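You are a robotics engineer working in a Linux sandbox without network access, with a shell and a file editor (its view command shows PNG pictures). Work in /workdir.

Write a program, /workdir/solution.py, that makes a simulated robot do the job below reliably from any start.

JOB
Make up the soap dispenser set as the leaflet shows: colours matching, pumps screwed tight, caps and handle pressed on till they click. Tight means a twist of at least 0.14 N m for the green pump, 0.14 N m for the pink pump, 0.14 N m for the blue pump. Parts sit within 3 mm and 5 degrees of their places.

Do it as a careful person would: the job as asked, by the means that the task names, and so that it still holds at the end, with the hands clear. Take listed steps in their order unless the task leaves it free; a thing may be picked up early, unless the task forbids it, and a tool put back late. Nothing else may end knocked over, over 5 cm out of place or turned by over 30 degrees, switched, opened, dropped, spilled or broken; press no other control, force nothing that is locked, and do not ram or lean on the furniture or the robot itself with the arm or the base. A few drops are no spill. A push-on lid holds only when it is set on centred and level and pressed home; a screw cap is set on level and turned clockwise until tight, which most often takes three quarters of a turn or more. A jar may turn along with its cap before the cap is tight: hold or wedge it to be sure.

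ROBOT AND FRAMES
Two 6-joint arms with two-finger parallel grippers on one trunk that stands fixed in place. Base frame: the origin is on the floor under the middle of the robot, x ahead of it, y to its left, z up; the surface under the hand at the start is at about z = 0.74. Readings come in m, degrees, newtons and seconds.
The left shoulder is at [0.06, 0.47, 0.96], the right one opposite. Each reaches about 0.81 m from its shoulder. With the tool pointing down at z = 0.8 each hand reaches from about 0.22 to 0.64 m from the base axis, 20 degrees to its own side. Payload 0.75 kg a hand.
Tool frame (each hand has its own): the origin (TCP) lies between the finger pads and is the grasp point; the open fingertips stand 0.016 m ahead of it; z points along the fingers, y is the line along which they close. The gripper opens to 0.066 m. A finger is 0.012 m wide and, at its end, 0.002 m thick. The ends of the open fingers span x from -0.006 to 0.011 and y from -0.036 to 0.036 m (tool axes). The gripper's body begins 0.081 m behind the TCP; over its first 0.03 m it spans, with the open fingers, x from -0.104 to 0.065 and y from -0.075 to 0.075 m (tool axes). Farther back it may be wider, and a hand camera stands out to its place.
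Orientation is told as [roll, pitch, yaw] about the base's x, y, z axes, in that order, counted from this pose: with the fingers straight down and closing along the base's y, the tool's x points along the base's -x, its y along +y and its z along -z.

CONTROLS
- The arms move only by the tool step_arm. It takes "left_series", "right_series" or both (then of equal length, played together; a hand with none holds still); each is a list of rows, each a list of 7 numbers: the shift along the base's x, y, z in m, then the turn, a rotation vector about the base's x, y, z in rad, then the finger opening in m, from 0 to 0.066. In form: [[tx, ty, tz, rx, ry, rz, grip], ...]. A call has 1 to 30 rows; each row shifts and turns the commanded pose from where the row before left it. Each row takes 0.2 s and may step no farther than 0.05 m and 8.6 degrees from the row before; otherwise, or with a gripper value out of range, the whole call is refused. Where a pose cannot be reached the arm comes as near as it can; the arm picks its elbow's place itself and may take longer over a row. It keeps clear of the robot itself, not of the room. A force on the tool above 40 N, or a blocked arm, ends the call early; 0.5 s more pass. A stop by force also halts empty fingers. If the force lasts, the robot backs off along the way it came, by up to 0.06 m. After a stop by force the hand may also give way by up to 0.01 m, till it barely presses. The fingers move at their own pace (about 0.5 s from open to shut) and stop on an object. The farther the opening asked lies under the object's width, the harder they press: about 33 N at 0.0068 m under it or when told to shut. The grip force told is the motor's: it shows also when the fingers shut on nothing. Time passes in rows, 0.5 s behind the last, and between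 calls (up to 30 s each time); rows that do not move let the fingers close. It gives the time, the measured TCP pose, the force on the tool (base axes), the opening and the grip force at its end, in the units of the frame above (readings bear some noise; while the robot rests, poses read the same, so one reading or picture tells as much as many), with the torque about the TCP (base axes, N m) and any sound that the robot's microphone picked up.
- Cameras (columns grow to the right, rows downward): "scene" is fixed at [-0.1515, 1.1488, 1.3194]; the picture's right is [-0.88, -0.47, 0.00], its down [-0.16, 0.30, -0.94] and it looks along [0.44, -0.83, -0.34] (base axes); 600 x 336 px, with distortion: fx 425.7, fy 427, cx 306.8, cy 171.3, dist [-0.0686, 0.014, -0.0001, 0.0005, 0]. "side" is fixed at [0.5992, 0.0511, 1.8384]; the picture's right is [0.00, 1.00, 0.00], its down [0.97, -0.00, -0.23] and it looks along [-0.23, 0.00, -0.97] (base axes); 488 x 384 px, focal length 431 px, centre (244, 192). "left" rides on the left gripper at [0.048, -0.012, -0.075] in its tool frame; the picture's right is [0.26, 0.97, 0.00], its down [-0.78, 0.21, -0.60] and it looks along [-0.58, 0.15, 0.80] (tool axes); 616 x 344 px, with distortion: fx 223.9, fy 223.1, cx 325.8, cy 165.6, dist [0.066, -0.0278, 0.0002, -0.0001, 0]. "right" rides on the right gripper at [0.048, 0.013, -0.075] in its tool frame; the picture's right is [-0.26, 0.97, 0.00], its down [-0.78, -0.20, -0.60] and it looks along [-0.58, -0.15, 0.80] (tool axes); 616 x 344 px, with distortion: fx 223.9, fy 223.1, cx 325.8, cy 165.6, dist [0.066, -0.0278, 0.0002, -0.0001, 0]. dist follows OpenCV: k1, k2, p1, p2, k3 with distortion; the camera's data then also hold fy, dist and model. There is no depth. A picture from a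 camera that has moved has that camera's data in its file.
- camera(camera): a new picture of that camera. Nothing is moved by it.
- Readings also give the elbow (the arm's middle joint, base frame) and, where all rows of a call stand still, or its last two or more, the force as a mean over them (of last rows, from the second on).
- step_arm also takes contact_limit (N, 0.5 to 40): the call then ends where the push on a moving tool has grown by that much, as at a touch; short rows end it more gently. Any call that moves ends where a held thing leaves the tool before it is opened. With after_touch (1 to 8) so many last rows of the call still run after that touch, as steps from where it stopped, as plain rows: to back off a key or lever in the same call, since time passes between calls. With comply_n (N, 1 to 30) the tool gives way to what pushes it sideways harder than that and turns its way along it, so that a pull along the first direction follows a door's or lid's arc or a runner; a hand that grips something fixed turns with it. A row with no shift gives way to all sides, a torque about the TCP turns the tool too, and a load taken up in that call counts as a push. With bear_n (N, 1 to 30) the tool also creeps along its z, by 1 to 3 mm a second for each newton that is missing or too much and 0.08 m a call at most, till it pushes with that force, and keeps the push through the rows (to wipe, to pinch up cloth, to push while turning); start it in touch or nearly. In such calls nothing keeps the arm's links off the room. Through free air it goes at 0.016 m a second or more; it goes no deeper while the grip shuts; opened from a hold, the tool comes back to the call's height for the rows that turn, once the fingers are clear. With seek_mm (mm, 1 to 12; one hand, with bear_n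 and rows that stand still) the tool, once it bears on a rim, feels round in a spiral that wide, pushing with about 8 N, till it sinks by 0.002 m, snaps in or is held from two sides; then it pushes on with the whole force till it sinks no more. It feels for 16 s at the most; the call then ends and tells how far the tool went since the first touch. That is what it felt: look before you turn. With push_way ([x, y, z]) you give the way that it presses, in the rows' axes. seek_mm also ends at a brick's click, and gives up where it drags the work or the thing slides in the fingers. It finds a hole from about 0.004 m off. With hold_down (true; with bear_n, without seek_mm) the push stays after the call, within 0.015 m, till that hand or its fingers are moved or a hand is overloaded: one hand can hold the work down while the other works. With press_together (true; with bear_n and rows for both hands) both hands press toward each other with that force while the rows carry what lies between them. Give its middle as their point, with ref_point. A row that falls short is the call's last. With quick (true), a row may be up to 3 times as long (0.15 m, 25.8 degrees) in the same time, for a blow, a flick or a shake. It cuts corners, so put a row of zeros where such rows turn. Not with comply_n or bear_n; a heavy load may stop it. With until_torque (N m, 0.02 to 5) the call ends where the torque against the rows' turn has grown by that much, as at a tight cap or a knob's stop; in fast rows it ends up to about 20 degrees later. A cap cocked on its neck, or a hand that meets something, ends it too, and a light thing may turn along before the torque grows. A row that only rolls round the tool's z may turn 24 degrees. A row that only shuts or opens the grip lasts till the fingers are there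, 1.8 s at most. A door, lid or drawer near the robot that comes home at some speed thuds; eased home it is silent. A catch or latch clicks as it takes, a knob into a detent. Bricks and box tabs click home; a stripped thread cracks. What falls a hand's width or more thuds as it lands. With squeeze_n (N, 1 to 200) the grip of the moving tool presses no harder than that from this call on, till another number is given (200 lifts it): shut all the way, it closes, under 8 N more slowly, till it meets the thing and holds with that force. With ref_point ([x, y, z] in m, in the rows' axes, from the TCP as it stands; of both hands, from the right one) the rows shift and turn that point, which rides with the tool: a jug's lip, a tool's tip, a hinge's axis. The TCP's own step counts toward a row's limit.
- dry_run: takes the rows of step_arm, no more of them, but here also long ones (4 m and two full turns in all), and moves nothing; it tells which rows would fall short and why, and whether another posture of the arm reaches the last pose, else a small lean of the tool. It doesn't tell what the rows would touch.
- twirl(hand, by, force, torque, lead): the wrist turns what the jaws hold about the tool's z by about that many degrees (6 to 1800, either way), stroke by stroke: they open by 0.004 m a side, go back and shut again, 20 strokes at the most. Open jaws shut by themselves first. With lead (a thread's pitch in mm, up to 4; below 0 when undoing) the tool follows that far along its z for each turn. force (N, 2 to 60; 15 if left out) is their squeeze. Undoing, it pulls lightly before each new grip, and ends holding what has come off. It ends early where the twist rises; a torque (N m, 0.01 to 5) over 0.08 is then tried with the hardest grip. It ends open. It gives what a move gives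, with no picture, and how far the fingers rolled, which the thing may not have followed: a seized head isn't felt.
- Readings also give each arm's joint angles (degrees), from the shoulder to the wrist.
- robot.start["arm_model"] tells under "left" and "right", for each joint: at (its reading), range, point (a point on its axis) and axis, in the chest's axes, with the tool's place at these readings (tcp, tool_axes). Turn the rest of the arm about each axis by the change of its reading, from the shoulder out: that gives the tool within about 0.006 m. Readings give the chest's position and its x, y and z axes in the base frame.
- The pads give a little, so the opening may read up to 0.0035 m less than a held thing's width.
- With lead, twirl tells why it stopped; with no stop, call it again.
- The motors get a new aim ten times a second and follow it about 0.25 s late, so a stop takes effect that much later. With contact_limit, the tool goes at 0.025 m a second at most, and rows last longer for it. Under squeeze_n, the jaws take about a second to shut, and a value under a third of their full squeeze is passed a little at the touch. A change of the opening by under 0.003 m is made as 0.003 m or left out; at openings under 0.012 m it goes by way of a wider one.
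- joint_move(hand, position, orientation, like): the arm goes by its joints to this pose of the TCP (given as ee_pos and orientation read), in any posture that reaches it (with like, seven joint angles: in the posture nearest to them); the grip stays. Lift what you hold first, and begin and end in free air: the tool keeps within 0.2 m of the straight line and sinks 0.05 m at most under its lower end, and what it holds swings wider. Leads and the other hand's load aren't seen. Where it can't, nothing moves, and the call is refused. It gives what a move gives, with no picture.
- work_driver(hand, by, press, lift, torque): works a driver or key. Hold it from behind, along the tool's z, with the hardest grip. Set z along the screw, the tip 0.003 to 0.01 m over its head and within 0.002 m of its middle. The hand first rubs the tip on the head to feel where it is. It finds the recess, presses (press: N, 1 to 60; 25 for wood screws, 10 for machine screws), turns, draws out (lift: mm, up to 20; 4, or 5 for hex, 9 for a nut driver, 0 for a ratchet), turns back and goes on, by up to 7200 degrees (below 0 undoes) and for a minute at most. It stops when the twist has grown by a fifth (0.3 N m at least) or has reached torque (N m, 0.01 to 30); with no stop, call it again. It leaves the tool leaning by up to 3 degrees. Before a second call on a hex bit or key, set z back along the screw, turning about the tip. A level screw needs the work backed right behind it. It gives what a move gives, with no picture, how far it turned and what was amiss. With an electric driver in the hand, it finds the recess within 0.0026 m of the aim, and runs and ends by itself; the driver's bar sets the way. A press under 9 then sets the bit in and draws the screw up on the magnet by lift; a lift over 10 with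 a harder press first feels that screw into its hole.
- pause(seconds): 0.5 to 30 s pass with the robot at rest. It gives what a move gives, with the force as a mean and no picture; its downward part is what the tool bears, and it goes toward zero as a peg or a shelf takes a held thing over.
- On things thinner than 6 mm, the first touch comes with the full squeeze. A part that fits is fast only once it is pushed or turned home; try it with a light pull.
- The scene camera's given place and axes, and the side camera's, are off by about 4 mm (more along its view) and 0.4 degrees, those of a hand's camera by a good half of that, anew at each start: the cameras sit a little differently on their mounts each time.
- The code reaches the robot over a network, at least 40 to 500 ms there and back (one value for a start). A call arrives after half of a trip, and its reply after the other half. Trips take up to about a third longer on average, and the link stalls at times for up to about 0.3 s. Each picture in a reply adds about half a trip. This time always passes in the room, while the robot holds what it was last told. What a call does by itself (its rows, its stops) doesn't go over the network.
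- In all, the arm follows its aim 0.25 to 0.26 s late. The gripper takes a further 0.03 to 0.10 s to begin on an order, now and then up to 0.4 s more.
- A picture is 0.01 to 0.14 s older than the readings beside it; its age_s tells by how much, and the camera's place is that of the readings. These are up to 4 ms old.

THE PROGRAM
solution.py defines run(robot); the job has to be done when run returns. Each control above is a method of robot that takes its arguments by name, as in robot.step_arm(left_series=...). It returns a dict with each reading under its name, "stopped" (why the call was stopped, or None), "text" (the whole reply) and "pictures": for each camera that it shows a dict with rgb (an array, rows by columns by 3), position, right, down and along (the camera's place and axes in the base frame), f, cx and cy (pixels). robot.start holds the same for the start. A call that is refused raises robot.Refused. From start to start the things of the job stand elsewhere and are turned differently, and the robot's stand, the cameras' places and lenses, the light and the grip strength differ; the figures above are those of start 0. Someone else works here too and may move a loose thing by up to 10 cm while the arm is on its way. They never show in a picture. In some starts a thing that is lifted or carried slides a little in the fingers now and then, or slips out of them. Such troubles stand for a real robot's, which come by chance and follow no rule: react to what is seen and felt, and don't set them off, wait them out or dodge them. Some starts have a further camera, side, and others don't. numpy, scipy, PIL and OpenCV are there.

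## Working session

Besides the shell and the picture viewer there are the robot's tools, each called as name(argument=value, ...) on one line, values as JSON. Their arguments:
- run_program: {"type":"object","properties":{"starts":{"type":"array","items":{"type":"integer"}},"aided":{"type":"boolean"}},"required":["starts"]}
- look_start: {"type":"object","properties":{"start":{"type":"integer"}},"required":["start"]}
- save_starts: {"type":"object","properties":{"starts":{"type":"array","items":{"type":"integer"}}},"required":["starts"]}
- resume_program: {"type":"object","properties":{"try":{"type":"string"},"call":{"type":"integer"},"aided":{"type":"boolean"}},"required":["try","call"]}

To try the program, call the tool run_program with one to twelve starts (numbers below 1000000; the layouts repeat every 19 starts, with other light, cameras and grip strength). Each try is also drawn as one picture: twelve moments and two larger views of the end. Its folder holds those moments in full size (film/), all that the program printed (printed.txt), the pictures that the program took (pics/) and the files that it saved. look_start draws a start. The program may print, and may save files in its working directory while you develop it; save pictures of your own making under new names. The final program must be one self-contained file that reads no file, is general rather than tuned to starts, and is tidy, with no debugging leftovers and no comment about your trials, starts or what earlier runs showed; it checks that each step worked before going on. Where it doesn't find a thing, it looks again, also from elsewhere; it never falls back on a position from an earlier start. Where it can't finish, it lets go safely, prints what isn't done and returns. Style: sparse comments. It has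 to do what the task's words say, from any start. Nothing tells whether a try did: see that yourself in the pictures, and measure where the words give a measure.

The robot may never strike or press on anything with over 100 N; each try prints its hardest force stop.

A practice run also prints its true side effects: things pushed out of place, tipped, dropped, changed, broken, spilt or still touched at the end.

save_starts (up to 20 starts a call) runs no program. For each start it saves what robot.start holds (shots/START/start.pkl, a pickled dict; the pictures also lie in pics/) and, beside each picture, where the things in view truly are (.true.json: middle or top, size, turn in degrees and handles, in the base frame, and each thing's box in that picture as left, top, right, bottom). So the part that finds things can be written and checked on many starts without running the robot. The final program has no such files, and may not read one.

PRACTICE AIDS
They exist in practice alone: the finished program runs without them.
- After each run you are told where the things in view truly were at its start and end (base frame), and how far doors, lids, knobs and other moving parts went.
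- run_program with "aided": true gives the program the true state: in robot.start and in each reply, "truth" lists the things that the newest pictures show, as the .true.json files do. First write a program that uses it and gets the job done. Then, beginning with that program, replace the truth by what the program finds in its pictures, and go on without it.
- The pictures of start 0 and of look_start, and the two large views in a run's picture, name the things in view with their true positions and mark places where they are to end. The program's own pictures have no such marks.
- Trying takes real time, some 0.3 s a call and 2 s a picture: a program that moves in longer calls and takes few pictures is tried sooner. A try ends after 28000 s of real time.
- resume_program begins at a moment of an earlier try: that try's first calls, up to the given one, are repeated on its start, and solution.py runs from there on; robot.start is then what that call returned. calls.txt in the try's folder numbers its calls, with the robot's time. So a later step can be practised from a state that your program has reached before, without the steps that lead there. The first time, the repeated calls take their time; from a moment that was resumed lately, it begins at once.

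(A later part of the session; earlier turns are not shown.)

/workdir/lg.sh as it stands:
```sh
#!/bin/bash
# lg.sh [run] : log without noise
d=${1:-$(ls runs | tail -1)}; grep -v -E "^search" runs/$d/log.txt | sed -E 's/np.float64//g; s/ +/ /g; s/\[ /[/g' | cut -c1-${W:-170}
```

```bash
cd /workdir && cat dev/p9_job.py
```

```text
# ---------------------------------------------------------------- finding

HEADINGS = np.arange(24) * 15 * DEG
# Survey views: the point looked at (y toward the hand's own side), heading and tilt.
SURVEYS = [[(0.44, 0.06, -30, 0), (0.64, 0.22, -5, 6), (0.4, 0.33, 0, 0)],
           [(0.32, 0.1, -50, -5), (0.5, 0.36, 60, 0), (0.52, 0.5, 0, 0)]]


def well_seen(seen, thing, share=0.5):
    due, met = seen[thing]
    return met >= max(share * thing.typical * due, 8)


class Finder(Mover):
    """Takes the hands' cameras to where they are needed."""

    def __init__(self, world):
        super().__init__(world)
        self.missing, self.shots = {}, []

    def visit(self, hand, T, opening=None):
        """Travel, after sending the other hand home if it is in the way."""
        q = hand.solve(T)
        if q is not None and self.clearance(hand, [q], [], sinks=(0, -0.04))[0] > 0.04:
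            with suppress(Trouble):
                return self.travel(hand, T, opening)
        self.park(self.other(hand))
        self.travel(hand, T, opening)

    def survey(self):
        world, shots = self.world, []
        fresh = world.belief.x.copy(), world.belief.P.copy()
        for hand in world.hands:
            self.park(hand)
        for views in SURVEYS:
            for hand in world.hands:
                for x, y, yaw, tilt in views:
                    target = np.array([x, hand.sign * y, 0.75])
                    self.travel(hand, self.gaze(hand, target, 0.44, hand.sign * yaw * DEG, tilt * DEG))
                    shots.append(world.shoot(hand))
            if world.take_stock(shots):
                break
            for thing in world.things:
                thing.forget()
            world.belief.x, world.belief.P = fresh
        else:
            raise Trouble("the board with the carrier was not found")
        for thing in (*world.bottles.values(), *world.caps.values()):
            self.scout(thing, shots)

    def look(self, *hands):
        """Take pictures, update the belief and note the loose parts that are not where they were."""
        self.shots = [self.world.shoot(hand) for hand in hands]
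        seen = self.world.fit(self.shots)
        for thing, (due, met) in seen.items():
            least = 0.6 * (due > 60) if thing is self.world.carrier else 0.28 * (due > 24) * (thing.kind != "ticket")
            if thing.parent is self.world.board and met < least * thing.typical * due:
                dbg('MISSING', thing.name)  # DBG
                self.missing[thing] = [thing.place()]
        if self.world.carrier in self.missing:
            raise Trouble("the carrier has been moved")
        return seen

    def find_missing(self):
        for thing, guesses in list(self.missing.items()):
            self.scout(thing, self.shots, guesses)
            if thing is self.world.carrier and norm((thing.place() - guesses[0])[:3, 3]) < 4 * MM:
                thing.typical *= 0.7
            dbg_truth(self.world, thing)  # DBG
            del self.missing[thing]

    def visible(self, view, camera, points, placed):
        eye = camera[:3, 3]
        _, depth = cast(placed, eye, unit(points - eye))
        in_view = sample(cv2.erode(view.clear, np.ones((17, 17))), view.project(camera, points))
        return (depth > norm(points - eye) - 5 * MM) * in_view

    def scout(self, thing, shots, guesses=()):
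        """Look for a part, each time from where most of the unseen ground shows, and first round the guessed poses."""
        world = self.world
        grid = np.mgrid[-0.13:0.3:0.03, -0.6:0.6:0.03, 0.02:0.03].reshape(3, -1).T
        odds = np.where(np.abs(grid - (0.075, 0, 0)) < (0.18, 0.45, 1), 1, 0.2).min(1)
        spots = apply(world.board.place(), grid)
        odds = 0.01 * odds + sum(np.exp(-(norm(spots[:, :2] - T[:2, 3]) / 0.12) ** 2) for T in guesses)
        for _ in range(10):
            if any(world.locate(thing, shots[-count:], guesses) for count in (12, 2)[:(len(shots) + 1) // 2]):
                return
            thing.forget()
            placed, options = world.placed(), []
            unseen = odds * 0.15 ** sum(self.visible(shot.view, shot.camera, spots, placed) for shot in shots)
            for spot in self.random.choice(spots, 150, p=unseen / unseen.sum()):
                hand = world.hands[int(spot[1] < self.random.normal(0, 0.08))]
                T = self.gaze(hand, spot, *self.random.uniform((0.3, -2, -0.4), (0.45, 2, 0.6)))
                if T[2, 3] > 0.99 and not self.held(hand) and hand.solve(T, 4 * DEG) is not None:
                    options.append((unseen @ self.visible(hand.open_view, T @ hand.mount, spots, placed), hand, T))
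            for _, hand, T in sorted(options, key=lambda option: -option[0])[:6]:
                try:
                    self.visit(hand, T, OPEN)
                except Trouble:
                    continue
                shots.append(world.shoot(hand))
                world.fit(shots[-1:])
                break
        raise Trouble(f"the {thing.name} was not found")

    def watch(self, hand, targets, sink=0.0, crosswise=False):
        """Bring a free hand's camera to where it sees the targets from the side, clear of the other's way down."""
        other, obstacles, options = self.other(hand), self.obstacles(hand), []
        gap = other.width / 2 / MM
        fingers = [Box("none", (-12, 14), (s * gap, s * (gap + 14)), (-76, 14)) for s in (1, -1)]
        placed = self.world.placed() + [(None, box, other.place() @ box.place) for box in fingers]
        middle = targets.mean(0)
        last_sight = crosswise * unit((apply(hand.place(), hand.mount[:3, 3]) - middle)[:2])
        views = itertools.product((0.2, 0.25, 0.31, 0.38), HEADINGS, (25 * DEG, 42 * DEG))
        for T in [hand.place()] + [self.gaze(hand, middle, *view) for view in views]:
            q, camera = hand.solve(T, 3 * DEG), T @ hand.mount
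            if q is not None and self.clearance(hand, [q], obstacles, OPEN, sinks=(0, sink))[0] > 0.035:
                way, sight = self.length(q, hand.q), camera[:3, 3] - middle
                share = self.visible(hand.open_view, camera, targets, placed).mean() * (1 - (unit(sight[:2]) @ last_sight) ** 2)
                options.append((norm(sight) + 0.1 * unit(sight)[2] - 0.5 * share + 0.05 * way + 0.02 * (way > MM), T))
        for _, T in sorted(options, key=lambda option: option[0])[:4]:
            with suppress(Trouble):
                return self.travel(hand, T, OPEN)


# ---------------------------------------------------------------- picking and carrying

# How far a part is drawn up from where it stands, and from how high over its seat it is let down.
LIFT = {"bottle": 0.04, "pump": 0.088, "cap": 0.04, "ticket": 0.025, "handle": 0.04}
HOVER = {"bottle": 0.045, "pump": 0.108, "cap": 0.05, "ticket": 0.035, "handle": 0.045}
TURNS = [turn(EZ, angle) for angle in HEADINGS]
# The tool's pose in the part's own frame, how thick the part is there, and how wide the jaws come.
Grasp = namedtuple("Grasp", "tool thick wide")
Family = namedtuple("Family", "cost grasps")


def grasp(spot, thick, yaw, tilt, roll=0):
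    """From millimetres and degrees. The fingertips reach down to the spot and no lower."""
    axes = facing(yaw * DEG, tilt * DEG)
    pinch = pose(-EZ * ((FINGER[0][:4] - PINCH) @ axes[2]).min(), axes)
    tool = pose(np.array(spot) * MM, about_y(roll * DEG)) @ pinch @ pose(-PINCH)
    return Grasp(tool, thick * MM, min((thick + 21) * MM, OPEN))


def grasp_families(kind):
    """Grasps that differ only by the part's symmetry, with their cost, the cheapest first."""
    if kind == "ticket":
        return [Family(3 * (tilt - 15), [grasp((0, side * 27, 34.5), 3, -side * 90, tilt)])
                for tilt in range(15, 40, 3) for side in (1, -1)]
    if kind == "handle":
        return ([Family(tilt, [grasp((0, 0, 168), 17.6, yaw, tilt)]) for tilt in range(0, 49, 8) for yaw in (90, -90)]
                + [Family(80 + abs(tilt), [grasp((-side * 6.3, 0, 180.5), 17.6, yaw, tilt, side * 90)])
                   for tilt in (0, 15, -15, 30, -30, 45) for yaw in (90, -90) for side in (1, -1)])
    tilts = (0, 5, 12, 22, 30, -15, 38, 45, 52, -28, 60, 75, -45, 90, 105, 120, 135) + (150, -135) * (kind == "cap")
    places = {"bottle": [(0, 95.5, 33.6), (140, 55, 49.4)], "pump": [(0, 3.7, 40.6)], "cap": [(0, 12, 35.6)]}[kind]
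    return [Family(cost + max(tilt, -2 * tilt), [grasp((0, 0, height), thick, yaw, tilt) for yaw in HEADINGS / DEG])
            for cost, height, thick in places for tilt in tilts]


def give(thing):
    """How a part moves as it is gripped: for the sake of reach, the ticket is tipped toward the robot in its stand."""
    return pose(EX * 2 * MM, about_y(-7 * DEG)) if thing.kind == "ticket" else pose()


def leading_corner(G):
    """The ticket's lower corner that is farther from the grasp G."""
    return -np.sign(G[1, 3]) * 34.8 * MM * EY


def attitude(thing, G):
    """How a part in the grasp G is turned to be set in: the ticket corner first, a round one with the jaws along y."""
    if thing.kind == "ticket":
        angle = np.clip(np.pi - lean(G) - 12 * DEG, 13 * DEG, 24 * DEG)
        return pose(leading_corner(G)) @ turn(EX, np.sign(G[1, 3]) * angle) @ pose(-leading_corner(G))
    return turn(EZ, np.arctan2(G[0, 1], G[1, 1]) if thing.kind in ROUND else 0)


class Handler(Finder):
    """Chooses grasps, picks parts up, carries them and sets them down."""

    def __init__(self, world):
        super().__init__(world)
        self.taken_from = {}

    def ease(self, hand, start, T, obstacles, width, strict=True):
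        """How awkward it is to come straight from start to T; infinite where it cannot be done."""
        postures = []
        for share in (1, 1 / 3, 0):
            postures.append(hand.solve(T + share * (start - T), 2.5 * DEG * strict))
            if postures[-1] is None or np.abs(postures[0] - postures[-1]).max() > 60 * DEG:
                return np.inf
        room = self.clearance(hand, postures, obstacles, width, sinks=()).min() / MM
        if room < (0 if strict else -4):
            return np.inf
        bend = min(q[2] for q in postures) / DEG
        wrist = np.abs(postures[-1][[3, 5]]).sum() / DEG
        return 2 * max(0, 10 - room) + 8 * max(0, 3 - room) + 0.6 * max(0, 58 - bend) + 2 * max(0, 36 - bend) + 0.05 * wrist

    def way_out(self, hand, thing, now, grip, obstacles):
        """Whether the hand can take the part away from now upward, or back along its fingers."""
        T, cargo = raised(now @ grip.tool, LIFT[thing.kind]), apply(inv(grip.tool), thing.skin)
        for way in (EZ, unit(EZ - T[:3, 2]), -T[:3, 2]):
            postures = [hand.solve(pose(way * far) @ T) for far in np.arange(1, 9) * 0.015]
            postures = [q for q in postures if q is not None]
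            if len(postures) > 2 and self.clearance(hand, postures, obstacles, grip.wide, cargo, ()).min() > 7 * MM:
                return True
        return False

    def grasps(self, thing, now):
        """For each family and hand, the easiest grasp that gets the part away from now, with both costs."""
        itself, now = [(solid, now @ solid.place) for solid in thing.solids], now @ give(thing)
        for family, hand in itertools.product(grasp_families(thing.kind), self.world.hands):
            around, costs = self.obstacles(hand, [thing]), []
            for grip in family.grasps:
                T = now @ grip.tool
                costs.append(60 * abs(T[2, 1]) + self.ease(hand, drawn_back(T, LIFT[thing.kind]), T, around + itself, grip.wide))
            for index in np.argsort(costs)[:np.isfinite(costs).sum()]:
                if self.way_out(hand, thing, now, family.grasps[index], around):
                    yield family.cost, family.cost + costs[index], hand, family.grasps[index]
                    break

    def plan(self, thing, grasps, goals):
        """The hand and grasp that take the part to one of the goals most easily, or None."""
        best, choice = np.inf, None
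        for least, cost, hand, grip in grasps:
            if least >= best:
                break
            around = self.obstacles(hand, [thing])
            for goal in goals if cost < best else []:
                T = goal @ attitude(thing, grip.tool) @ grip.tool
                total = cost + self.ease(hand, raised(T, HOVER[thing.kind]), T, around, min(grip.thick * 1.4, 0.06))
                if total < best:
                    best, choice = total, (hand, grip)
        if choice: dbg('plan', thing.name, round(best), choice[0].side, 'tilt', round(180 - lean(choice[1].tool) / DEG), 'body' * (choice[1].thick > .045))  # DBG
        return choice

    def stands(self, thing):
        """Places on the board to set a part down; each lists the poses that come to the same."""
        world, board = self.world, self.world.board.place()
        around = [(solid, inv(T) @ board) for owner, solid, T in world.placed() if owner is not thing and solid.stuff != "board"]

        def room(points):
            return np.min([solid.distance(apply(T, points)) for solid, T in around], 0)

        if thing.kind == "ticket":
            return [[pose(np.r_[TICKET_STAND, 0] * MM)]]
        if thing.kind == "pump":
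            spots = np.array([(RACK_X, y, RACK_TOP) for y in RACK_Y]) * MM
            return [[pose(spot) @ T for T in TURNS] for spot in spots[room(spots + EZ * 0.025) > 0.02]]
        spots = np.mgrid[-0.06:0.2:0.015, -0.4:0.4:0.015, 0:1].reshape(3, -1).T
        far = np.max([norm(apply(board, spots) - hand.chain.shoulder) for hand in world.hands], 0)
        lying = pose(-EX * thing.skin[:, 2].max() / 2) @ RESTS[thing.kind][0][0]
        if thing.kind == "handle":
            poses = np.array([pose(spot) @ T @ lying for spot in spots[::5] for T in TURNS[::6]])
            points = np.array([apply(T, thing.skin) for T in poses])
            on_board = world.board.solids[0].distance(points * (1, 1, 0) - world.board.solids[0].place[:3, 3]).max(1) < MM
            merit = np.minimum(room(points).min(1) * on_board, 0.04) - 0.02 * norm(poses[:, :3, 3] - thing.local[:3, 3])
            return [[poses[index]] for index in np.argsort(-merit)[:60] if merit[index] > 0.008]
        chosen, free = [], room(spots + EZ * 0.025) > 0.055
        for index in np.argsort(far):
            if free[index] and all(norm(spots[index] - spot) > 0.12 for spot in chosen):
                chosen.append(spots[index])
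        return ([[pose(spot) @ T for T in TURNS] for spot in chosen[:5]]
                + [[pose(spot) @ T @ lying @ roll for roll in TURNS[::12]] for spot in chosen[:4] for T in TURNS[::3]])

    def set_down(self, hand, thing, stand):
        board = self.world.board
        goal = self.carry(hand, thing, board, stand)
        self.align(hand, thing, raised(goal, LIFT[thing.kind]), 1.5 * MM)
        self.line(hand, self.tool_for(hand, thing, raised(goal, -2 * MM)), 4 * MM)
        self.release(hand, thing, board)
        self.world.lay(thing, inv(board.place()) @ goal, 3)

    def stage(self, thing, goals):
        """Shift a part to a place from which a hand can take it to one of the goals, or clear the way to it."""
        world, handle = self.world, self.world.handle
        grasps = list(self.grasps(thing, thing.place()))
        for stand in self.stands(thing):
            stops = [world.board.place() @ T for T in stand]
            if self.plan(thing, grasps, stops) and self.plan(thing, self.grasps(thing, stops[0]), goals):
                return self.set_down(self.pick(thing, stops), thing, stand)
        upright = handle.parent is world.board and lean(handle.place()) < 45 * DEG
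        if thing is handle or not upright or norm((thing.place() - handle.place())[:2, 3]) > 0.22:
            raise Trouble(f"no hand can bring the {thing.name} to its place")
        self.stage(handle, [raised(world.carrier.place() @ T, FLOOR) for T in TURNS[::12]])

    def pick(self, thing, goals):
        """Take a part with a grasp that suits one of the goals, and lift it. Returns the hand."""
        higher = 0.0
        for attempt in range(7):
            self.find_missing()
            choice = self.plan(thing, self.grasps(thing, thing.place()), goals)
            if not choice:
                self.stage(thing, goals)
                continue
            hand, (G, thick, wide) = choice
            self.visit(hand, drawn_back(thing.place() @ give(thing) @ G, min(LIFT[thing.kind], 0.036)), wide)
            thing.loosen(spread((1.5, 1.5, 0), 0), pose(thing.place()[:3, 3]))
            share = 0.85 if thing.kind == "cap" and not attempt else 0.5
            if not well_seen(self.look(hand), thing, share) and thing.kind != "ticket":
                self.missing[thing] = [thing.place()]
            dbg_truth(self.world, thing)  # DBG
            if self.missing:
                continue
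            T = raised(thing.place() @ give(thing) @ G, higher)
            self.settle(hand, drawn_back(T, 0.016), 2.5 * MM, PINCH, 2)
            self.settle(hand, T, MM, PINCH, 6)
            hand.grip(0)
            dbg('gripped', thing.name, hand.width, hand.reading('gripper_force'), between(T, hand.place()) / spread(1, 1))  # DBG
            if not max(thick - 5.5 * MM, 0.7 * MM) < hand.width < thick + 2 * MM:
                higher += 1.5 * MM * np.sign(hand.width - thick)
                hand.grip(wide)
                self.withdraw(hand, 0.04)
                self.missing[thing], self.shots = [thing.place()], []
                continue
            self.taken_from[thing] = thing.place()
            thing.attach(hand)
            thing.local = thing.local @ give(thing)
            thing.local[1, 3] -= apply(thing.local @ G, PINCH)[1]
            thing.loosen(spread(0.6, 1), hand.place() @ pose(PINCH))
            self.line(hand, raised(T, LIFT[thing.kind]))
            self.check_hold(hand)
            return hand
        raise Trouble(f"the {thing.name} could not be gripped")

    def check_hold(self, hand):
        thing = self.held(hand)
        if thing and hand.width < 0.7 * MM:
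            parent, seat = self.world.seat(thing)
            self.missing[thing], self.shots = [thing.place(), self.taken_from[thing], parent.place() @ seat], []
            thing.forget()
            raise Trouble(f"the {thing.name} slipped out of the hand")

    def carry(self, hand, thing, parent, poses):
        """Bring the held part over the handiest of these poses on the parent; returns that pose as measured there."""
        G, around, hover = inv(thing.place()) @ hand.place(), self.obstacles(hand), HOVER[thing.kind]
        poses = poses @ attitude(thing, G)
        costs = [self.ease(hand, raised(T, hover), T, around, min(hand.width * 1.5, 0.06), False) for T in parent.place() @ poses @ G]
        local = poses[np.argmin(costs)]
        self.visit(hand, raised(parent.place() @ local @ G, hover))
        foot = thing.skin[thing.skin[:, 2] < 10 * MM]
        targets = np.vstack([apply(T, foot) for T in (thing.place(), raised(thing.place(), -hover / 2))])
        self.watch(self.other(hand), targets, hover)
        self.measure(hand, thing, 2.5, 4)
        if thing.kind == "handle" and parent is self.world.carrier:
            self.watch(self.other(hand), targets, hover, True)
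            self.look(self.other(hand))
            dbg_truth(self.world, thing)  # DBG
        return parent.place() @ local

    def measure(self, hand, thing, shift, angle):
        """See how the part sits in the fingers; it may have slid by so many millimetres and degrees."""
        self.check_hold(hand)
        self.stir()
        sway = np.array([0.15, 1, 0.12] if thing.kind == "ticket" else [0.5, 1, 0.5])
        thing.loosen(spread((shift, 0.2, shift), angle * sway), hand.place() @ pose(PINCH))
        if not well_seen(self.look(*self.world.hands), thing):
            thing.loosen(spread((6, 0.5, 6), 10 * sway), hand.place() @ pose(PINCH))
            self.world.fit(self.shots, (1, 1, 0.8, 0.6, 0.45, 0.3, 0.2, 0.1, 0))
        dbg_truth(self.world, thing, self.world.carrier)  # DBG

    def stir(self):
        """The carrier stands loose, and the bottles have play in it."""
        carrier = self.world.carrier
        carrier.loosen(spread((2, 2, 0), (0, 0, 0.8)))
        for bottle in self.world.bottles.values():
            if bottle.parent is carrier:
                bottle.put(carrier, bottle.local, spread((0.25, 0.25, 0.1), (0.2, 0.2, 0)))

    def tool_for(self, hand, thing, T):
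        """The tool pose that brings the held part to T."""
        return T @ inv(thing.place()) @ hand.place()

    def align(self, hand, thing, T, tolerance, point=np.zeros(3)):
        self.settle(hand, self.tool_for(hand, thing, T), tolerance, apply(inv(hand.place()) @ thing.place(), point))

    def withdraw(self, hand, rise):
        self.line(hand, self.within_reach(hand, (raised if self.held(hand) else drawn_back)(hand.place(), rise)))

    def release(self, hand, thing, parent, rise=0.04):
        """Open as wide as there is room for, since a fingertip that brushes a thin cap can hook it."""
        hand.relax()
        around = self.obstacles(hand)
        thing.attach(parent)
        widths = np.minimum(hand.width + np.arange(24, 8, -3) * MM, OPEN)
        hand.grip(max(widths, key=lambda width: min(self.clearance(hand, [hand.q], around, width, sinks=())[0], 2 * MM) + 0.05 * width))
        self.withdraw(hand, rise)
        thing.loosen(spread(1.5, 2))
```

```bash
cd /workdir && cat lo.sh; for s in 39 44 47 48 50 51 53 55; do echo == $s; grep -n "TROUBLE\|MISSING\|  ! " runs/028_start$s/log.txt | cut -c1-150 | head -30; done
```

```text
#!/bin/bash
# lo.sh run : compact log (last settle only)
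W=${W:-150} ./lg.sh $1 | grep -v -E "truth carrier|^fit|^travel|torque grew" | sed -E 's/np.int64//g' | awk '/settle/{l=$0;n++;next}{if(l){print n l; l="";n=0}; print}'
== 39
46:   ! 23 ['stopped in row 6 (left hand): the held thing left the tool; the commanded pose is now the measured one']
47:TROUBLE 23 the green bottle slipped out of the hand
415:   ! 391 ['heard: snap']
448:   ! 419 ['heard: snap']
483:   ! 446 ['heard: snap']
568:   ! 519 ['heard: snap']
== 44
205:MISSING handle
229:MISSING pink pump
432:MISSING handle
479:   ! 409 ['heard: snap']
521:   ! 435 ['heard: snap']
554:   ! 461 ['heard: snap']
637:   ! 532 ['heard: snap']
== 47
391:MISSING handle
458:   ! 425 ['heard: snap']
495:   ! 454 ['heard: snap']
527:   ! 480 ['heard: snap']
620:   ! 564 ['heard: snap']
== 48
258:TROUBLE 224 the pink pump does not go in
424:   ! 403 ['heard: snap']
457:   ! 431 ['heard: snap']
490:   ! 457 ['heard: snap']
580:   ! 538 ['heard: snap']
== 50
415:   ! 408 ['heard: snap']
452:   ! 440 ['heard: snap']
491:   ! 472 ['heard: snap']
580:   ! 551 ['heard: snap']
== 51
136:MISSING pink pump
425:   ! 398 ['heard: snap']
435:MISSING pink cap
475:   ! 430 ['heard: snap']
511:   ! 458 ['heard: snap']
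600:   ! 535 ['heard: snap']
== 53
323:   ! 327 ['stopped in row 5 (right hand): the held thing left the tool; the commanded pose is now the measured one']
380:   ! 368 ['heard: snap']
414:   ! 395 ['heard: snap']
450:   ! 423 ['heard: snap']
486:TROUBLE 451 the ticket does not go in
490:MISSING carrier
491:TROUBLE 455 the carrier has been moved
532:TROUBLE 477 the ticket does not go in
718:TROUBLE 584 the ticket was not found
794:TROUBLE 618 the ticket was not found
931:TROUBLE 684 the ticket was not found
1245:   ! 879 ['heard: snap']
== 55
250:TROUBLE 219 out of the right hand's reach
302:TROUBLE 277 the pink pump could not be gripped
320:TROUBLE 302 the pink pump could not be gripped
341:TROUBLE 330 the pink pump could not be gripped
360:TROUBLE 356 the pink pump could not be gripped
383:TROUBLE 386 the pink pump could not be gripped
404:TROUBLE 414 the pink pump could not be gripped
426:TROUBLE 443 the pink pump could not be gripped
445:TROUBLE 469 the pink pump could not be gripped
```

```bash
cd /workdir && cat dev/p2_arm.py dev/p7_move.py dev/p8_dbg.py
```

```text
class Link:
    """The line to the robot; keeps the newest readings and counts the clicks heard."""

    def __init__(self, robot):
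        self.robot, self.clicks = robot, 0
        self.read = dict(robot.start)
        self.calls = 0  # DBG
        pickle.dump((0, 'start', {}, dict(robot.start)), open('trace.pkl', 'ab'))  # DBG

    def call(self, name, **arguments):
        try:
            reply = getattr(self.robot, name)(**arguments)
        except self.robot.Refused as refusal:
            raise Trouble(f"{name} was refused: {refusal}")
        self.read.update(reply)
        self.clicks += any(word in str(reply.get("heard")) for word in ("snap", "click"))
        self.calls += 1  # DBG
        extra = [l for l in reply['text'].split('\n') if not l.startswith(('time', 'left_', 'right_', 'chest', 'left j', 'right j', 'taken', 'stops so')) and 'torque grew' not in l]  # DBG
        self.__dict__.setdefault('tr', {}).update({t['name']: t for t in reply.get('truth') or []} if name == 'camera' else {})  # DBG
        if extra: dbg('   !', self.calls, extra)  # DBG
        pickle.dump((self.calls, name, arguments, reply), open('trace.pkl', 'ab'))  # DBG
        return reply


class Arm:
    """Moves one arm through joint angles, leading each joint by its friction lag and its sag."""

    def __init__(self, link, side):
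        self.link, self.side = link, side
        chest = pose(link.read["chest position"], np.array(link.read["chest axes"]).T)
        self.chain = Chain(link.read["arm_model"][side], chest)
        self.opening = OPEN
        self.lag, self.load, self.moved = np.zeros(6), np.zeros(6), np.ones(6)
        self.goal = self.q

    def reading(self, name):
        return np.array(self.link.read[f"{self.side}_{name}"], float)

    @property
    def width(self):
        return float(self.reading("width"))

    @property
    def q(self):
        q = self.reading("joint angles")[JOINTS] * DEG
        if self.side == "left":
            q[[0, 3, 5]] *= -1
        J = self.chain.jacobian(q)[:3]
        miss = self.reading("ee_pos") - self.chain.forward(q)[:3, 3]
        return q + J.T @ np.linalg.solve(J @ J.T + 1e-3 * np.eye(3), miss)

    def aim(self, q):
        return self.chain.forward(q + self.lag + self.load - SAG_RATE * self.chain.gravity(q))

    def follow(self, path, touching=False, force=(0, 0, 0), rest=1, opening=None, **options):
        """Go through the path while the push rises or falls to force; then rest, and set the opening.

        In free air the path starts from the readings, which takes out the last miss. In touch it
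        starts from the last goal, so that a blocked hand does not press ever harder."""
        q = self.goal if touching else self.q
        self.lag -= (1 - 0.6 * self.moved) * (q - self.goal)
        aims, self.moved = [self.aim(q)], np.zeros(6)
        for index, target in enumerate(path):
            share = np.clip((target - q) / (0.1 * DEG), -1, 1)
            friction = LAG + LAG_RATE * np.abs(self.chain.gravity(target))
            self.lag += share ** 2 * (np.sign(share) * friction - self.lag)
            self.moved += share ** 2 * (1 - self.moved)
            self.load += (np.asarray(force) @ self.chain.jacobian(target)[:3] / STIFFNESS - self.load) / (len(path) - index)
            aims.append(self.aim(target))
            q = target
        self.goal, rows = q, []
        for A, B in zip(aims, aims[1:]):
            step = between(A, B)
            size = max(norm(step[:3]) / 0.049, norm(step[3:]) / (8.5 * DEG))
            parts = int(size / 3 if options.get("quick") else size) + 1
            rows += [[*map(float, step / parts), float(self.opening)]] * parts
        self.opening = opening or self.opening
        rows += [[0.0] * 6 + [float(self.opening)]] * rest
        for first in range(0, len(rows), 30):
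            if self.link.call("step_arm", **{f"{self.side}_series": rows[first:first + 30]}, **options)["stopped"]:
                self.goal, self.lag, self.load = self.q, np.zeros(6), np.zeros(6)
                return False
        return True

    def spin(self, angle, step, touching=False, **options):
        """Turn the last joint alone; angles above zero run clockwise as seen from above."""
        start = self.goal if touching else self.q
        path = np.linspace(start, start + np.eye(6)[5] * angle, int(abs(angle) / step) + 2)[1:]
        return self.follow(path, touching, quick=bool(step > 8 * DEG), **options)

    def rub(self, point, shift, radius):
        """Work a point in tool axes along a star, mostly from the wrist; the star's middle lies shift from the goal."""
        J = adjoint(pose(-self.chain.forward(self.goal)[:3, :3] @ point)) @ self.chain.jacobian(self.goal)
        middle = self.goal + np.linalg.lstsq(J * spread(1, 0.01)[:, None] / MM, np.r_[shift, 0, 0, 0], rcond=0.02)[0]
        shares = np.square([1, 0.3, 0.5, 2, 2, 0])[:, None] * J[:3].T
        stroke = radius * shares @ np.linalg.inv(J[:3] @ shares + np.diag([1e-3, 1e-3, 0.03])) + DRAG * (J[:3] / STIFFNESS).T
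        tips = [self.goal] + [middle + stroke @ about_z(k * 157.5 * DEG)[:, 0] for k in range(9)] + [middle]
        self.follow(np.vstack([np.linspace(a, b, 3)[1:] for a, b in zip(tips, tips[1:])]), True)

    def push(self, newtons):
        self.follow([self.q] * 3, force=-EZ * newtons)

    def relax(self):
        self.follow([self.q] * 2, True)

    def grip(self, opening):
        self.opening = float(np.clip(opening, 0, OPEN))
        self.link.call("step_arm", **{f"{self.side}_series": [[0.0] * 6 + [self.opening]] * 3})


# ---------------------------------------------------------------- moving

SURROUND = surround_solids()
SIGHT = unit(np.array([-0.4, 0.0, 1.0]))
PINCH = np.array([0.8, 0.0, 11.0]) * MM
TRANSIT = 0.128  # this high over the board, a hand or its load passes over every loose part


def facing(yaw, tilt=0.0):
    """Tool axes with level jaws. A tilt above zero raises the fingers toward the heading yaw."""
    return about_z(yaw) @ about_y(-tilt) @ DOWN


def drawn_back(T, distance):
    """From where open jaws come to T: from above, or from behind if they are not level."""
    y, z = T[:3, 1], T[:3, 2]
    return pose(distance * (EZ if abs(y[2]) < 0.5 else unit(EZ - y[2] * y - abs(y[2]) * z))) @ T


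def eased(count):
    return (1 - np.cos(np.pi * np.arange(1, count + 1) / count)) / 2


class Mover:
    """Collision-free travel and fine positioning."""

    def __init__(self, world):
        self.world, self.random = world, np.random.default_rng(0)

    def other(self, hand):
        return next(other for other in self.world.hands if other is not hand)

    def nearest(self, point):
        return min(self.world.hands, key=lambda hand: norm(apply(hand.base(), hand.chain.shoulder) - point))

    def held(self, hand):
        return next((thing for thing in self.world.things if thing.parent is hand), None)

    def obstacles(self, hand, ignore=()):
        board = self.world.board
        solids = [(solid, T) for thing, solid, T in self.world.placed() if thing.parent is not hand and thing not in ignore]
        return solids + [(solid, board.place() @ solid.place) for solid in SURROUND if board.known]

    def clearance(self, hand, postures, obstacles, width=None, cargo=None, sinks=(0,)):
        """Least distance for each posture to the obstacles, and to the other arm as lowered by each of sinks."""
        points = finger_points(hand.width if width is None else width)
        points = points if cargo is None else np.vstack([points, cargo])
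        balls = np.array([hand.balls(q, points) for q in postures])
        centres, radii = balls[..., :3], balls[..., 3]
        least = np.full(len(postures), 0.1)
        low, high = centres.min((0, 1)), centres.max((0, 1))
        for solid, T in obstacles:
            if norm(np.clip(T[:3, 3], low, high) - T[:3, 3]) < solid.reach + 0.09:
                least = np.minimum(least, (solid.distance((centres - T[:3, 3]) @ T[:3, :3]) - radii).min(1))
        other = self.other(hand)
        for sink in sinks:
            others = other.balls(other.q, finger_points(other.width)[::3])
            gaps = norm(centres[:, :, None] - others[:, :3] + EZ * sink) - radii[..., None] - others[:, 3]
            least = np.minimum(least, gaps.min((1, 2)) - 0.02)
        return least

    def route(self, hand, goal, wary):
        """Postures to pass through on the way to the goal, or None. The gap kept grows by wary with the way gone."""
        start, obstacles, thing = hand.q, self.obstacles(hand), self.held(hand)
        cargo = apply(inv(hand.place()) @ thing.place(), thing.skin) if thing else PINCH[None]
        ends = [hand.place_at(q) for q in (start, goal)]
        at_ends = self.clearance(hand, [start, goal], obstacles, cargo=cargo)

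        def free(*stations):
            path = np.vstack([np.linspace(a, b, int(self.length(a, b) / 0.015) + 2) for a, b in zip(stations, stations[1:])])
            need = np.min([room - 2 * MM + wary * self.length(path, q) for room, q in zip(at_ends, (start, goal))], 0)
            return (self.clearance(hand, path, obstacles, cargo=cargo) > np.minimum(need, 0.004 + 0.18 * wary)).all()

        vias = []
        if self.world.board.known and norm((ends[0] - ends[1])[:2, 3]) > 0.04:
            lowest = [apply(T, cargo)[:, 2].min() - self.world.board.place()[2, 3] for T in ends]
            vias = [self.above(hand, T, TRANSIT - low) for T, low in zip(ends, lowest) if low < TRANSIT - 0.01]
            vias = [q for q in vias if q is not None]
        if free(start, *vias, goal):
            return vias + [goal]
        trees = [[[start]], [[goal]]]
        for attempt in range(300):
            end, size = attempt % 2, self.random.uniform(0.2, min(0.4 + attempt / 25, 1.5))
            branch = trees[end][self.random.integers(len(trees[end])) * (attempt > 40)]
            T = hand.place_at(branch[-1])
            ways = np.array([EZ, -T[:3, 2], unit((hand.chain.shoulder - T[:3, 3]) * (1, 1, 0)) / 2])
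            shift = 0.2 * self.random.dirichlet((0.7, 0.5, 0.5)) @ ways + self.random.normal(0, 0.035 * size, 3) * (1, 1, 0)
            via = hand.solve(pose(size * shift) @ T, 3 * DEG)
            if via is not None and free(branch[-1], via):
                trees[end].append(branch + [via])
                for far in sorted(trees[1 - end], key=lambda far: self.length(far[-1], via))[:2] + trees[1 - end][2:][-1:]:
                    if free(via, far[-1]):
                        return (branch + [via] + far[::-1])[::1 - 2 * end][1:]
        return None

    @staticmethod
    def above(hand, T, height):
        """The posture that lifts the tool straight up from T by as much of the height as the arm can."""
        postures = (hand.solve(raised(T, height * share), 6 * DEG * share) for share in (1, 0.75, 0.5, 0.25))
        return next((q for q in postures if q is not None), None)

    @staticmethod
    def within_reach(hand, T):
        """T, with the hand leaning in about its fingertips if the arm would be at full stretch."""
        axis = unit(np.cross(T[:3, 3] - hand.chain.shoulder, EZ))
        for angle in np.arange(40) * 0.5 * DEG:
            leaning = nudge(T @ pose(PINCH), np.r_[0, 0, 0, axis * angle]) @ pose(-PINCH)
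            q = hand.solve(leaning)
            if q is not None and q[2] - hand.chain.crook > 20 * DEG:
                return leaning
        return T

    @staticmethod
    def length(a, b):
        return norm((a - b) * (0.5, 0.45, 0.35, 0.3, 0.3, 0.2))

    def travel(self, hand, T, opening=None):
        goal = hand.solve(T)
        stations = None if goal is None else self.route(hand, goal, 0.1) or self.route(hand, goal, 0.02)
        if stations is None:
            raise Trouble(f"the {hand.side} hand finds no free way")
        path = [hand.q]
        for q in stations:
            if self.length(path[-1], q) > MM:
                path += list(path[-1] + np.outer(eased(int(self.length(path[-1], q) / 0.03) + 2), q - path[-1]))
        if not hand.follow(path[1:], rest=2, opening=opening):
            raise Trouble(f"the {hand.side} hand was stopped on its way")
        dbg('travel', hand.side, len(stations), len(path), T[:3, 3] / MM, between(T, hand.place()) / spread(1, 1))  # DBG

    def line(self, hand, T, step=0.008, touching=False, **options):
        """Straight to T; tells whether the move ran to its end."""
        start = hand.place_at(hand.goal if touching else hand.q)
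        twist = between(start, T)
        count = int(max(norm(twist[:3]), norm(twist[3:]) * 0.1) / step) + 1
        path = [hand.solve(nudge(start, twist * share)) for share in np.arange(1, count + 1) / count]
        if any(q is None for q in path) or np.abs(np.diff([hand.q] + path, axis=0)).max() > 40 * DEG:
            raise Trouble(f"out of the {hand.side} hand's reach")
        return hand.follow(path, touching, **options)

    def correct(self, hand, T, point, tolerance):
        """One step toward T, judged at a point in tool axes. The big joints reverse only if it pays."""
        q, now = hand.q, hand.place()
        weight = np.r_[np.min(tolerance) / tolerance * np.ones(2), 0.8, 0.055, 0.055, 0.08]
        J = weight[:, None] * adjoint(pose(-now[:3, :3] @ point)) @ hand.chain.jacobian(q + hand.belief.x[hand.joint_slots])
        miss, options = weight * between(now @ pose(point), T @ pose(point)), []
        for used in itertools.product((0, 1), repeat=3):
            step = np.linalg.lstsq(J * (used + (1, 1, 1)), miss, rcond=0.01)[0]
            reversing = step * hand.lag < -1e-8
            options.append((norm(np.r_[J @ step - miss, 0.02 * step, reversing[:3] * (0.5 * MM, 1.8 * MM, 1.2 * MM)]), step))
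        return hand.follow([q + min(options, key=lambda option: option[0])[1]])

    def settle(self, hand, T, tolerance, point, tries=8):
        """Come down to T in ever smaller steps, till a point in tool axes is within the tolerance in x and y."""
        for _ in range(tries):
            miss = between(hand.place() @ pose(point), T @ pose(point))
            dbg('   settle', (miss / spread(1, 1)).round(1))  # DBG
            low = -max(np.min(tolerance), MM) < miss[2] < 2.5 * MM
            if low and norm(miss[:2] / tolerance) < 1 and norm(miss[3:]) < 1.5 * DEG:
                return
            short = raised(T, 0.25 * max(0, -miss[2] - 3 * MM))
            if norm(miss[:3]) > 15 * MM or norm(miss[3:]) > 4 * DEG:
                self.line(hand, short)
            else:
                self.correct(hand, short, point, tolerance)
        dbg('   settle', (between(hand.place() @ pose(point), T @ pose(point)) / spread(1, 1)).round(1))  # DBG

    def gaze(self, hand, target, distance, yaw, tilt=0.0):
        """The tool pose from which the hand's camera sees the target just beyond the fingertips."""
        axes = facing(yaw, tilt)
        return pose(target - axes @ (hand.mount[:3, 3] + distance * SIGHT), axes)

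    def park(self, hand):
        self.travel(hand, pose((0.3, hand.sign * 0.5, 1.1), facing(0)))
def dbg_fit(world, shots, seen):  # DBG
    n = world.link.calls  # DBG
    dbg('fit', n, [s.hand.side[0] for s in shots], ' '.join(f"{''.join(w[:2] for w in t.name.split()) if t.colour in COLOURS else t.name[:4]}:{b}/{a}" for t, (a, b) in seen.items() if a > 4))  # DBG
    for i, s in enumerate(shots):  # DBG
        v, cam = s.view, s.camera  # DBG
        e = Edges(v, cam, world.placed(s.postures)); e.measure(v, cam, 3)  # DBG
        im = cv2.resize(np.clip(v.raw[:, :, ::-1] * 120 / np.percentile(v.raw, 80), 0, 255).astype(np.uint8), None, fx=2, fy=2, interpolation=cv2.INTER_CUBIC)  # DBG
        for u, f, d in zip(v.project(cam, e.point) * 2 + .5, e.found, e.shift / e.per_pixel):  # DBG
            cv2.circle(im, (int(round(u[0])), int(round(u[1]))), 1, (0, 0, 255) if not f else (0, 255, 255) if abs(d) < 1.2 else (255, 0, 255), -1)  # DBG
        os.makedirs('ov', exist_ok=True); cv2.imwrite(f'ov/{s.number:04d}{s.hand.side[0]}.jpg', im, [1, 88])  # DBG
def dbg_truth(world, *things):  # DBG
    tr = world.link.__dict__.setdefault('tr', {})  # DBG
    if 'bottle carrier' not in tr: return  # DBG
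    o = world.link.__dict__.setdefault('origin', np.r_[tr['bottle carrier']['centre'][:2], .749] + [.006, 0, 0])  # DBG
    for t in things:  # DBG
        u = tr.get({'ticket': 'price ticket', 'handle': 'carrying handle', 'carrier': 'bottle carrier'}.get(t.name, t.name))  # DBG
        if u and t.known:  # DBG
            T = inv(world.board.place()) @ t.place(); c = apply(T, np.array({'bottle': (0, 0, 53), 'cap': (0, 0, 18.5), 'pump': (0, 0, -14), 'ticket': (0, 0, 21), 'handle': (0, 0, 94.5), 'carrier': (-6, 0, 17)}[t.kind]) * MM)  # DBG
            dbg('  truth', t.name, 'true', (u['centre'] - o) / MM, 'tilt', u.get('tilt'), 'yaw', u.get('yaw'), 'est-true', ((c - u['centre'] + o) / MM).round(1), 'lean %.1f' % (lean(T) / DEG))  # DBG
def dbg_save(job, name):  # DBG
    import types  # DBG
    link = job.world.link; robot, link.robot = link.robot, None  # DBG
    class Pk(pickle.Pickler):  # DBG
        def persistent_id(self, o): return o.__name__ if isinstance(o, type) and globals().get(o.__name__) is o and o.__name__ != 'Rotation' else None  # DBG
    link.read.pop('pictures', None); Pk(open(f'ck_{link.calls}.pkl', 'wb')).dump(job); link.robot = robot  # DBG
    dbg('CHECKPOINT', name, link.calls, 'time', link.read['time'], time.strftime('%H:%M:%S'))  # DBG
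def dbg_load(robot, path):  # DBG
    class Un(pickle.Unpickler):  # DBG
        def persistent_load(self, n): return globals()[n]  # DBG
    job = Un(open('/workdir/runs/' + path, 'rb')).load(); job.world.link.robot = robot  # DBG
    return job  # DBG
def dbg_rel(world, pump):  # DBG
    t = {t['name']: t for t in world.link.read.get('truth') or []}; p, b = t.get(pump.name), t.get(pump.colour + ' bottle')  # DBG
    return f"[rel {(p['yaw'] - b['yaw']) % 360:.0f} dz {(p['centre'][2] - b['centre'][2]) / MM:.0f} label {(b['yaw'] + 270) % 360 - 180:.0f} tilt {b.get('tilt')} nozzle err {wrap(heading(pump.place()) - (p['yaw'] + 90) * DEG) / DEG:.0f}]" if p and b else ''  # DBG
```

```bash
cd /workdir && sed -n 205,305p runs/028_start55/log.txt | cut -c1-170
```

```text
fit 188 ['l'] boar:96/122 carr:46/46 tick:19/26 grbo:35/42 pibo:51/62 blbo:18/20 grpu:50/53 pipu:17/19 pica:17/19
votes          .............################################                                               
label 0 3 [rel 75 dz 26 label 1 tilt 0 nozzle err -8]
CHECKPOINT pink pump 188 time 410.4 16:29:01
plan pink pump 55 right tilt 38 
travel right 1 23 [ 521.89 -197.23  895.85] [ 3.23  0.63  0.44  0.05 -0.12 -0.16]
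fit 190 ['r'] boar:76/96 tick:8/22 pipu:92/125 blpu:63/103 pica:3/7
  truth pink pump true [ 110. -275.   74.] tilt 0 yaw -90.0 est-true [-0.4 -0.   0.2] lean 0.1
   settle [ -3.2  -0.7 -20.4  -0.1   0.1   0.1]
   settle [-0.1 -0.8 -4.  -0.3  0.2 -0.1]
   settle [ 0.3 -0.4  0.5 -0.2 -0.1 -0. ]
   settle [  0.3  -0.4 -15.5  -0.2  -0.1  -0. ]
   settle [-1.7 -1.4 -9.3 -0.1  0.6 -0.4]
   settle [-2.2 -1.6 -9.3 -0.2  1.  -0.5]
   settle [-2.  -1.6 -8.8  0.1  1.  -0.7]
   settle [-3.1 -1.8 -9.2 -0.2  1.2 -0.3]
   settle [-3.2 -1.8 -9.  -0.   1.3 -0.2]
   settle [-3.2 -1.9 -9.2 -0.2  1.3 -0.3]
gripped pink pump 0.0398 32.9 [ 3.92  1.94 10.36  0.37 -1.5   0.14]
travel left 1 21 [ 300.  500. 1100.] [-0.47 -2.37 -1.98  0.13  0.26 -0.37]
travel right 3 25 [413.88  80.7  988.63] [ -3.28  -3.45 -11.71  -1.6    1.05  -0.34]
travel left 1 26 [468.92 152.51 962.56] [ 0.71  2.46 -0.27  0.09  0.13  0.23]
fit 205 ['l', 'r'] boar:189/207 carr:18/18 tick:20/25 grbo:1/13 pibo:50/55 blbo:47/49 grpu:32/96 pipu:18/180 grca:20/20 pica:25/25 blca:28/28
fit 205 ['l', 'r'] boar:193/216 carr:18/18 tick:19/25 hand:7/11 grbo:1/12 pibo:49/54 blbo:47/49 grpu:31/88 pipu:28/164 grca:20/20 pica:23/25 blca:28/28
  truth pink pump true [-19.   0. 168.] tilt 13 yaw -52.0 est-true [11.5  9.5 14.2] lean 17.4
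  truth carrier true [-7.  2. 17.] tilt 0 yaw -90.0 est-true [ 0.6 -0.1 -0. ] lean 0.0
   settle [ 24.8  -1.5  -3.3   5.8 -16.7   3.7]
   settle [ 7.8 -1.8  0.3 -0.2 -0.8  0. ]
   settle [ 4.4 -3.1 -1.1 -0.6  0.3 -0.4]
   settle [ 4.7 -3.  -0.9 -0.8  0.4 -0.4]
   settle [ 2.4 -2.5 -1.6 -1.1  0.2 -0.2]
   settle [  2.7  -1.  -62.6  -1.1   0.2  -0.2]
   settle [ -5.9  -8.6 -57.   -4.5   1.9   0.2]
   settle [ -5.   -8.9 -55.6  -4.4   2.    0.1]
   settle [ -5.1  -9.  -53.5  -4.2   2.    0.2]
   settle [11.9 -1.  18.7  3.7 -0.3 -1.8]
   settle [12.   0.4 18.3  2.3 -1.1 -1.2]
   settle [10.   0.9 17.5  1.7 -1.4 -0.4]
   settle [-10.9  14.6  18.    1.6  -1.3   1.9]
   settle [-5.2 12.2 18.9  2.2 -1.   1. ]
fit 219 ['l', 'r'] boar:165/194 carr:0/26 tick:2/20 hand:6/6 grbo:0/28 pibo:11/91 blbo:2/127 grpu:6/62 pipu:21/134 grca:20/20 pica:24/26 blca:27/28
fit 219 ['l', 'r'] boar:166/203 carr:0/26 tick:2/21 hand:10/10 grbo:0/28 pibo:11/90 blbo:1/127 grpu:4/61 pipu:30/130 grca:20/20 pica:24/26 blca:27/28
  truth pink pump true [ -9. -15.  87.] tilt 15 yaw -38.0 est-true [ 7.7  9.4 12.3] lean 16.9
  truth carrier true [24. -5. 17.] tilt 0 yaw -88.0 est-true [-32.6   6.    0. ] lean 0.0
   settle [ -4.6   4.1   2.9   9.4 -14.2  -3.4]
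TROUBLE 219 out of the right hand's reach
travel right 3 26 [384.32  71.7  982.28] [  2.35  -6.82 -14.9   -0.4    1.92  -0.69]
travel left 1 1 [469.99 152.27 962.43] [0. 0. 0. 0. 0. 0.]
fit 223 ['l', 'r'] boar:127/139 carr:0/18 hand:70/99 pibo:2/52 blbo:0/39 grpu:6/64 pipu:14/163 grca:20/20 pica:26/26 blca:27/28
fit 223 ['l', 'r'] boar:128/138 carr:0/18 hand:69/97 pibo:2/52 blbo:0/43 grpu:5/63 pipu:53/177 grca:20/20 pica:26/26 blca:27/28
  truth pink pump true [-11. -10. 161.] tilt 25 yaw -80.0 est-true [-14.5  -1.7  -0.4] lean 15.2
  truth carrier true [24. -5. 17.] tilt 0 yaw -88.0 est-true [-32.3   7.    0. ] lean 0.0
   settle [ 38.2   7.   18.9  -6.  -14.    1.7]
   settle [ 2.9  2.1  6.9 -0.  -0.7  0.2]
   settle [ 1.8  1.1  5.2  0.1 -0.3 -0.1]
   settle [ 0.2  0.4  0.2  0.2  0.2 -0. ]
   settle [  0.4   0.2 -60.8   0.2   0.2  -0. ]
   settle [ -0.3  -1.8 -16.1  -0.3   0.4  -0.2]
   settle [-0.2 -1.3 -8.5 -0.5  0.4 -0.3]
   settle [-0.5 -0.6 -4.9 -0.1  0.4 -0.2]
   settle [-0.5 -0.9 -1.8  0.1  0.5 -0.3]
fit 232 ['l', 'r'] boar:122/130 carr:0/17 hand:20/47 pibo:7/56 blbo:0/31 grpu:14/138 pipu:45/183 grca:20/20 pica:26/26 blca:26/28
fit 232 ['l', 'r'] boar:121/129 carr:0/17 hand:20/47 pibo:7/57 blbo:0/31 grpu:12/137 pipu:51/182 grca:20/20 pica:26/26 blca:26/28
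  truth pink pump true [ 15.   6. 129.] tilt 42 yaw -76.0 est-true [-15.3  -2.2  -6. ] lean 0.4
  truth carrier true [24. -5. 17.] tilt 0 yaw -88.0 est-true [-30.1   9.    0. ] lean 0.0
   settle [  0.1   0.1 -21.3   0.3  -0.2  -1.8]
   settle [ 2.7 -5.4 -8.9 -1.1  0.2 -0.6]
   settle [ 3.  -4.2 -3.1 -0.2 -0.  -0.2]
   settle [ 3.2 -3.5 -2.6  0.5  0.2 -0.3]
   settle [ 3.2 -3.3 -2.1  0.2  0.2 -0.1]
   settle [ 3.1 -3.3 -1.6  0.   0.4 -0.1]
   settle [ 2.9 -3.4 -0.6  0.   0.7 -0.4]
   settle [-1.1  4.6  8.5  0.5 -0.3  1. ]
   settle [-0.9  5.1  8.6  1.  -0.4  1. ]
enter pink pump [ 2.33 -3.3  -9.24] [-2.6 -5.   2. ]
lower pink pump [ 2.44 -2.61 -1.19] [-1.3 -0.8  1.5]
travel right 1 40 [ 300. -500. 1100.] [ 7.53 -4.59 -3.47 -0.67  0.78 -0.12]
travel left 3 44 [415.71  84.64 927.99] [ 0.09  3.36  2.32 -0.03 -0.22  0.29]
fit 251 ['l'] boar:77/86 carr:0/41 hand:18/26 grbo:0/15 pibo:11/27 blbo:0/56 grpu:0/41 pipu:4/56
   settle [ -6.5  -3.9 -40.4   0.    0.2  -0.8]
   settle [-0.4 -0.4 -8.1 -0.3 -0.1 -0.2]
   settle [-0.1  0.2 -1.1 -0.   0.1 -0.1]
boss 0.0 [-0.22 -0.07 25.46]
   settle [ 1.1 -0.2 -8.9 -0.3 -0.1 -0.1]
   settle [ 0.3  0.3 -2.7  0.2  0.4 -0.1]
   settle [ 0.2 -0.9  0.1  0.2  0.7  0. ]
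boss 0.0 [-0.29  0.79 26.86]
   settle [  0.4  -1.8 -15.6   0.2   1.    0.1]
   settle [-0.5  1.7 -2.9  0.1  0.3 -0. ]
   settle [ 0.3 -0.5  2.1 -0.4 -0.6  0.1]
boss 0.0 [ 1.02 -0.75 20.88]
   settle [-0.9  0.1 -2.1 -0.6 -0.9 -0. ]
   settle [-0.9  0.1 -1.6 -0.3 -0.6 -0. ]
   settle [ 0.5  1.5 -1.5  0.1 -0.8  0. ]
   settle [-0.  -0.1 -1.6 -0.2 -0.7  0.1]
   settle [-0.5  0.  -0.1 -0.1 -0.6  0. ]
boss 0.0 [ 0.02  0.81 28.59]
TROUBLE 277 the pink pump could not be gripped
travel left 1 3 [409.35  84.11 928.96] [ 1.25  1.52  0.47  0.17  0.09 -0.11]
fit 279 ['l'] boar:77/85 carr:0/31 hand:16/22 grbo:0/12 pibo:13/27 blbo:0/59 grpu:0/33 pipu:2/53
   settle [ -3.4  -2.4 -39.3  -0.2  -0.1  -0.1]
```

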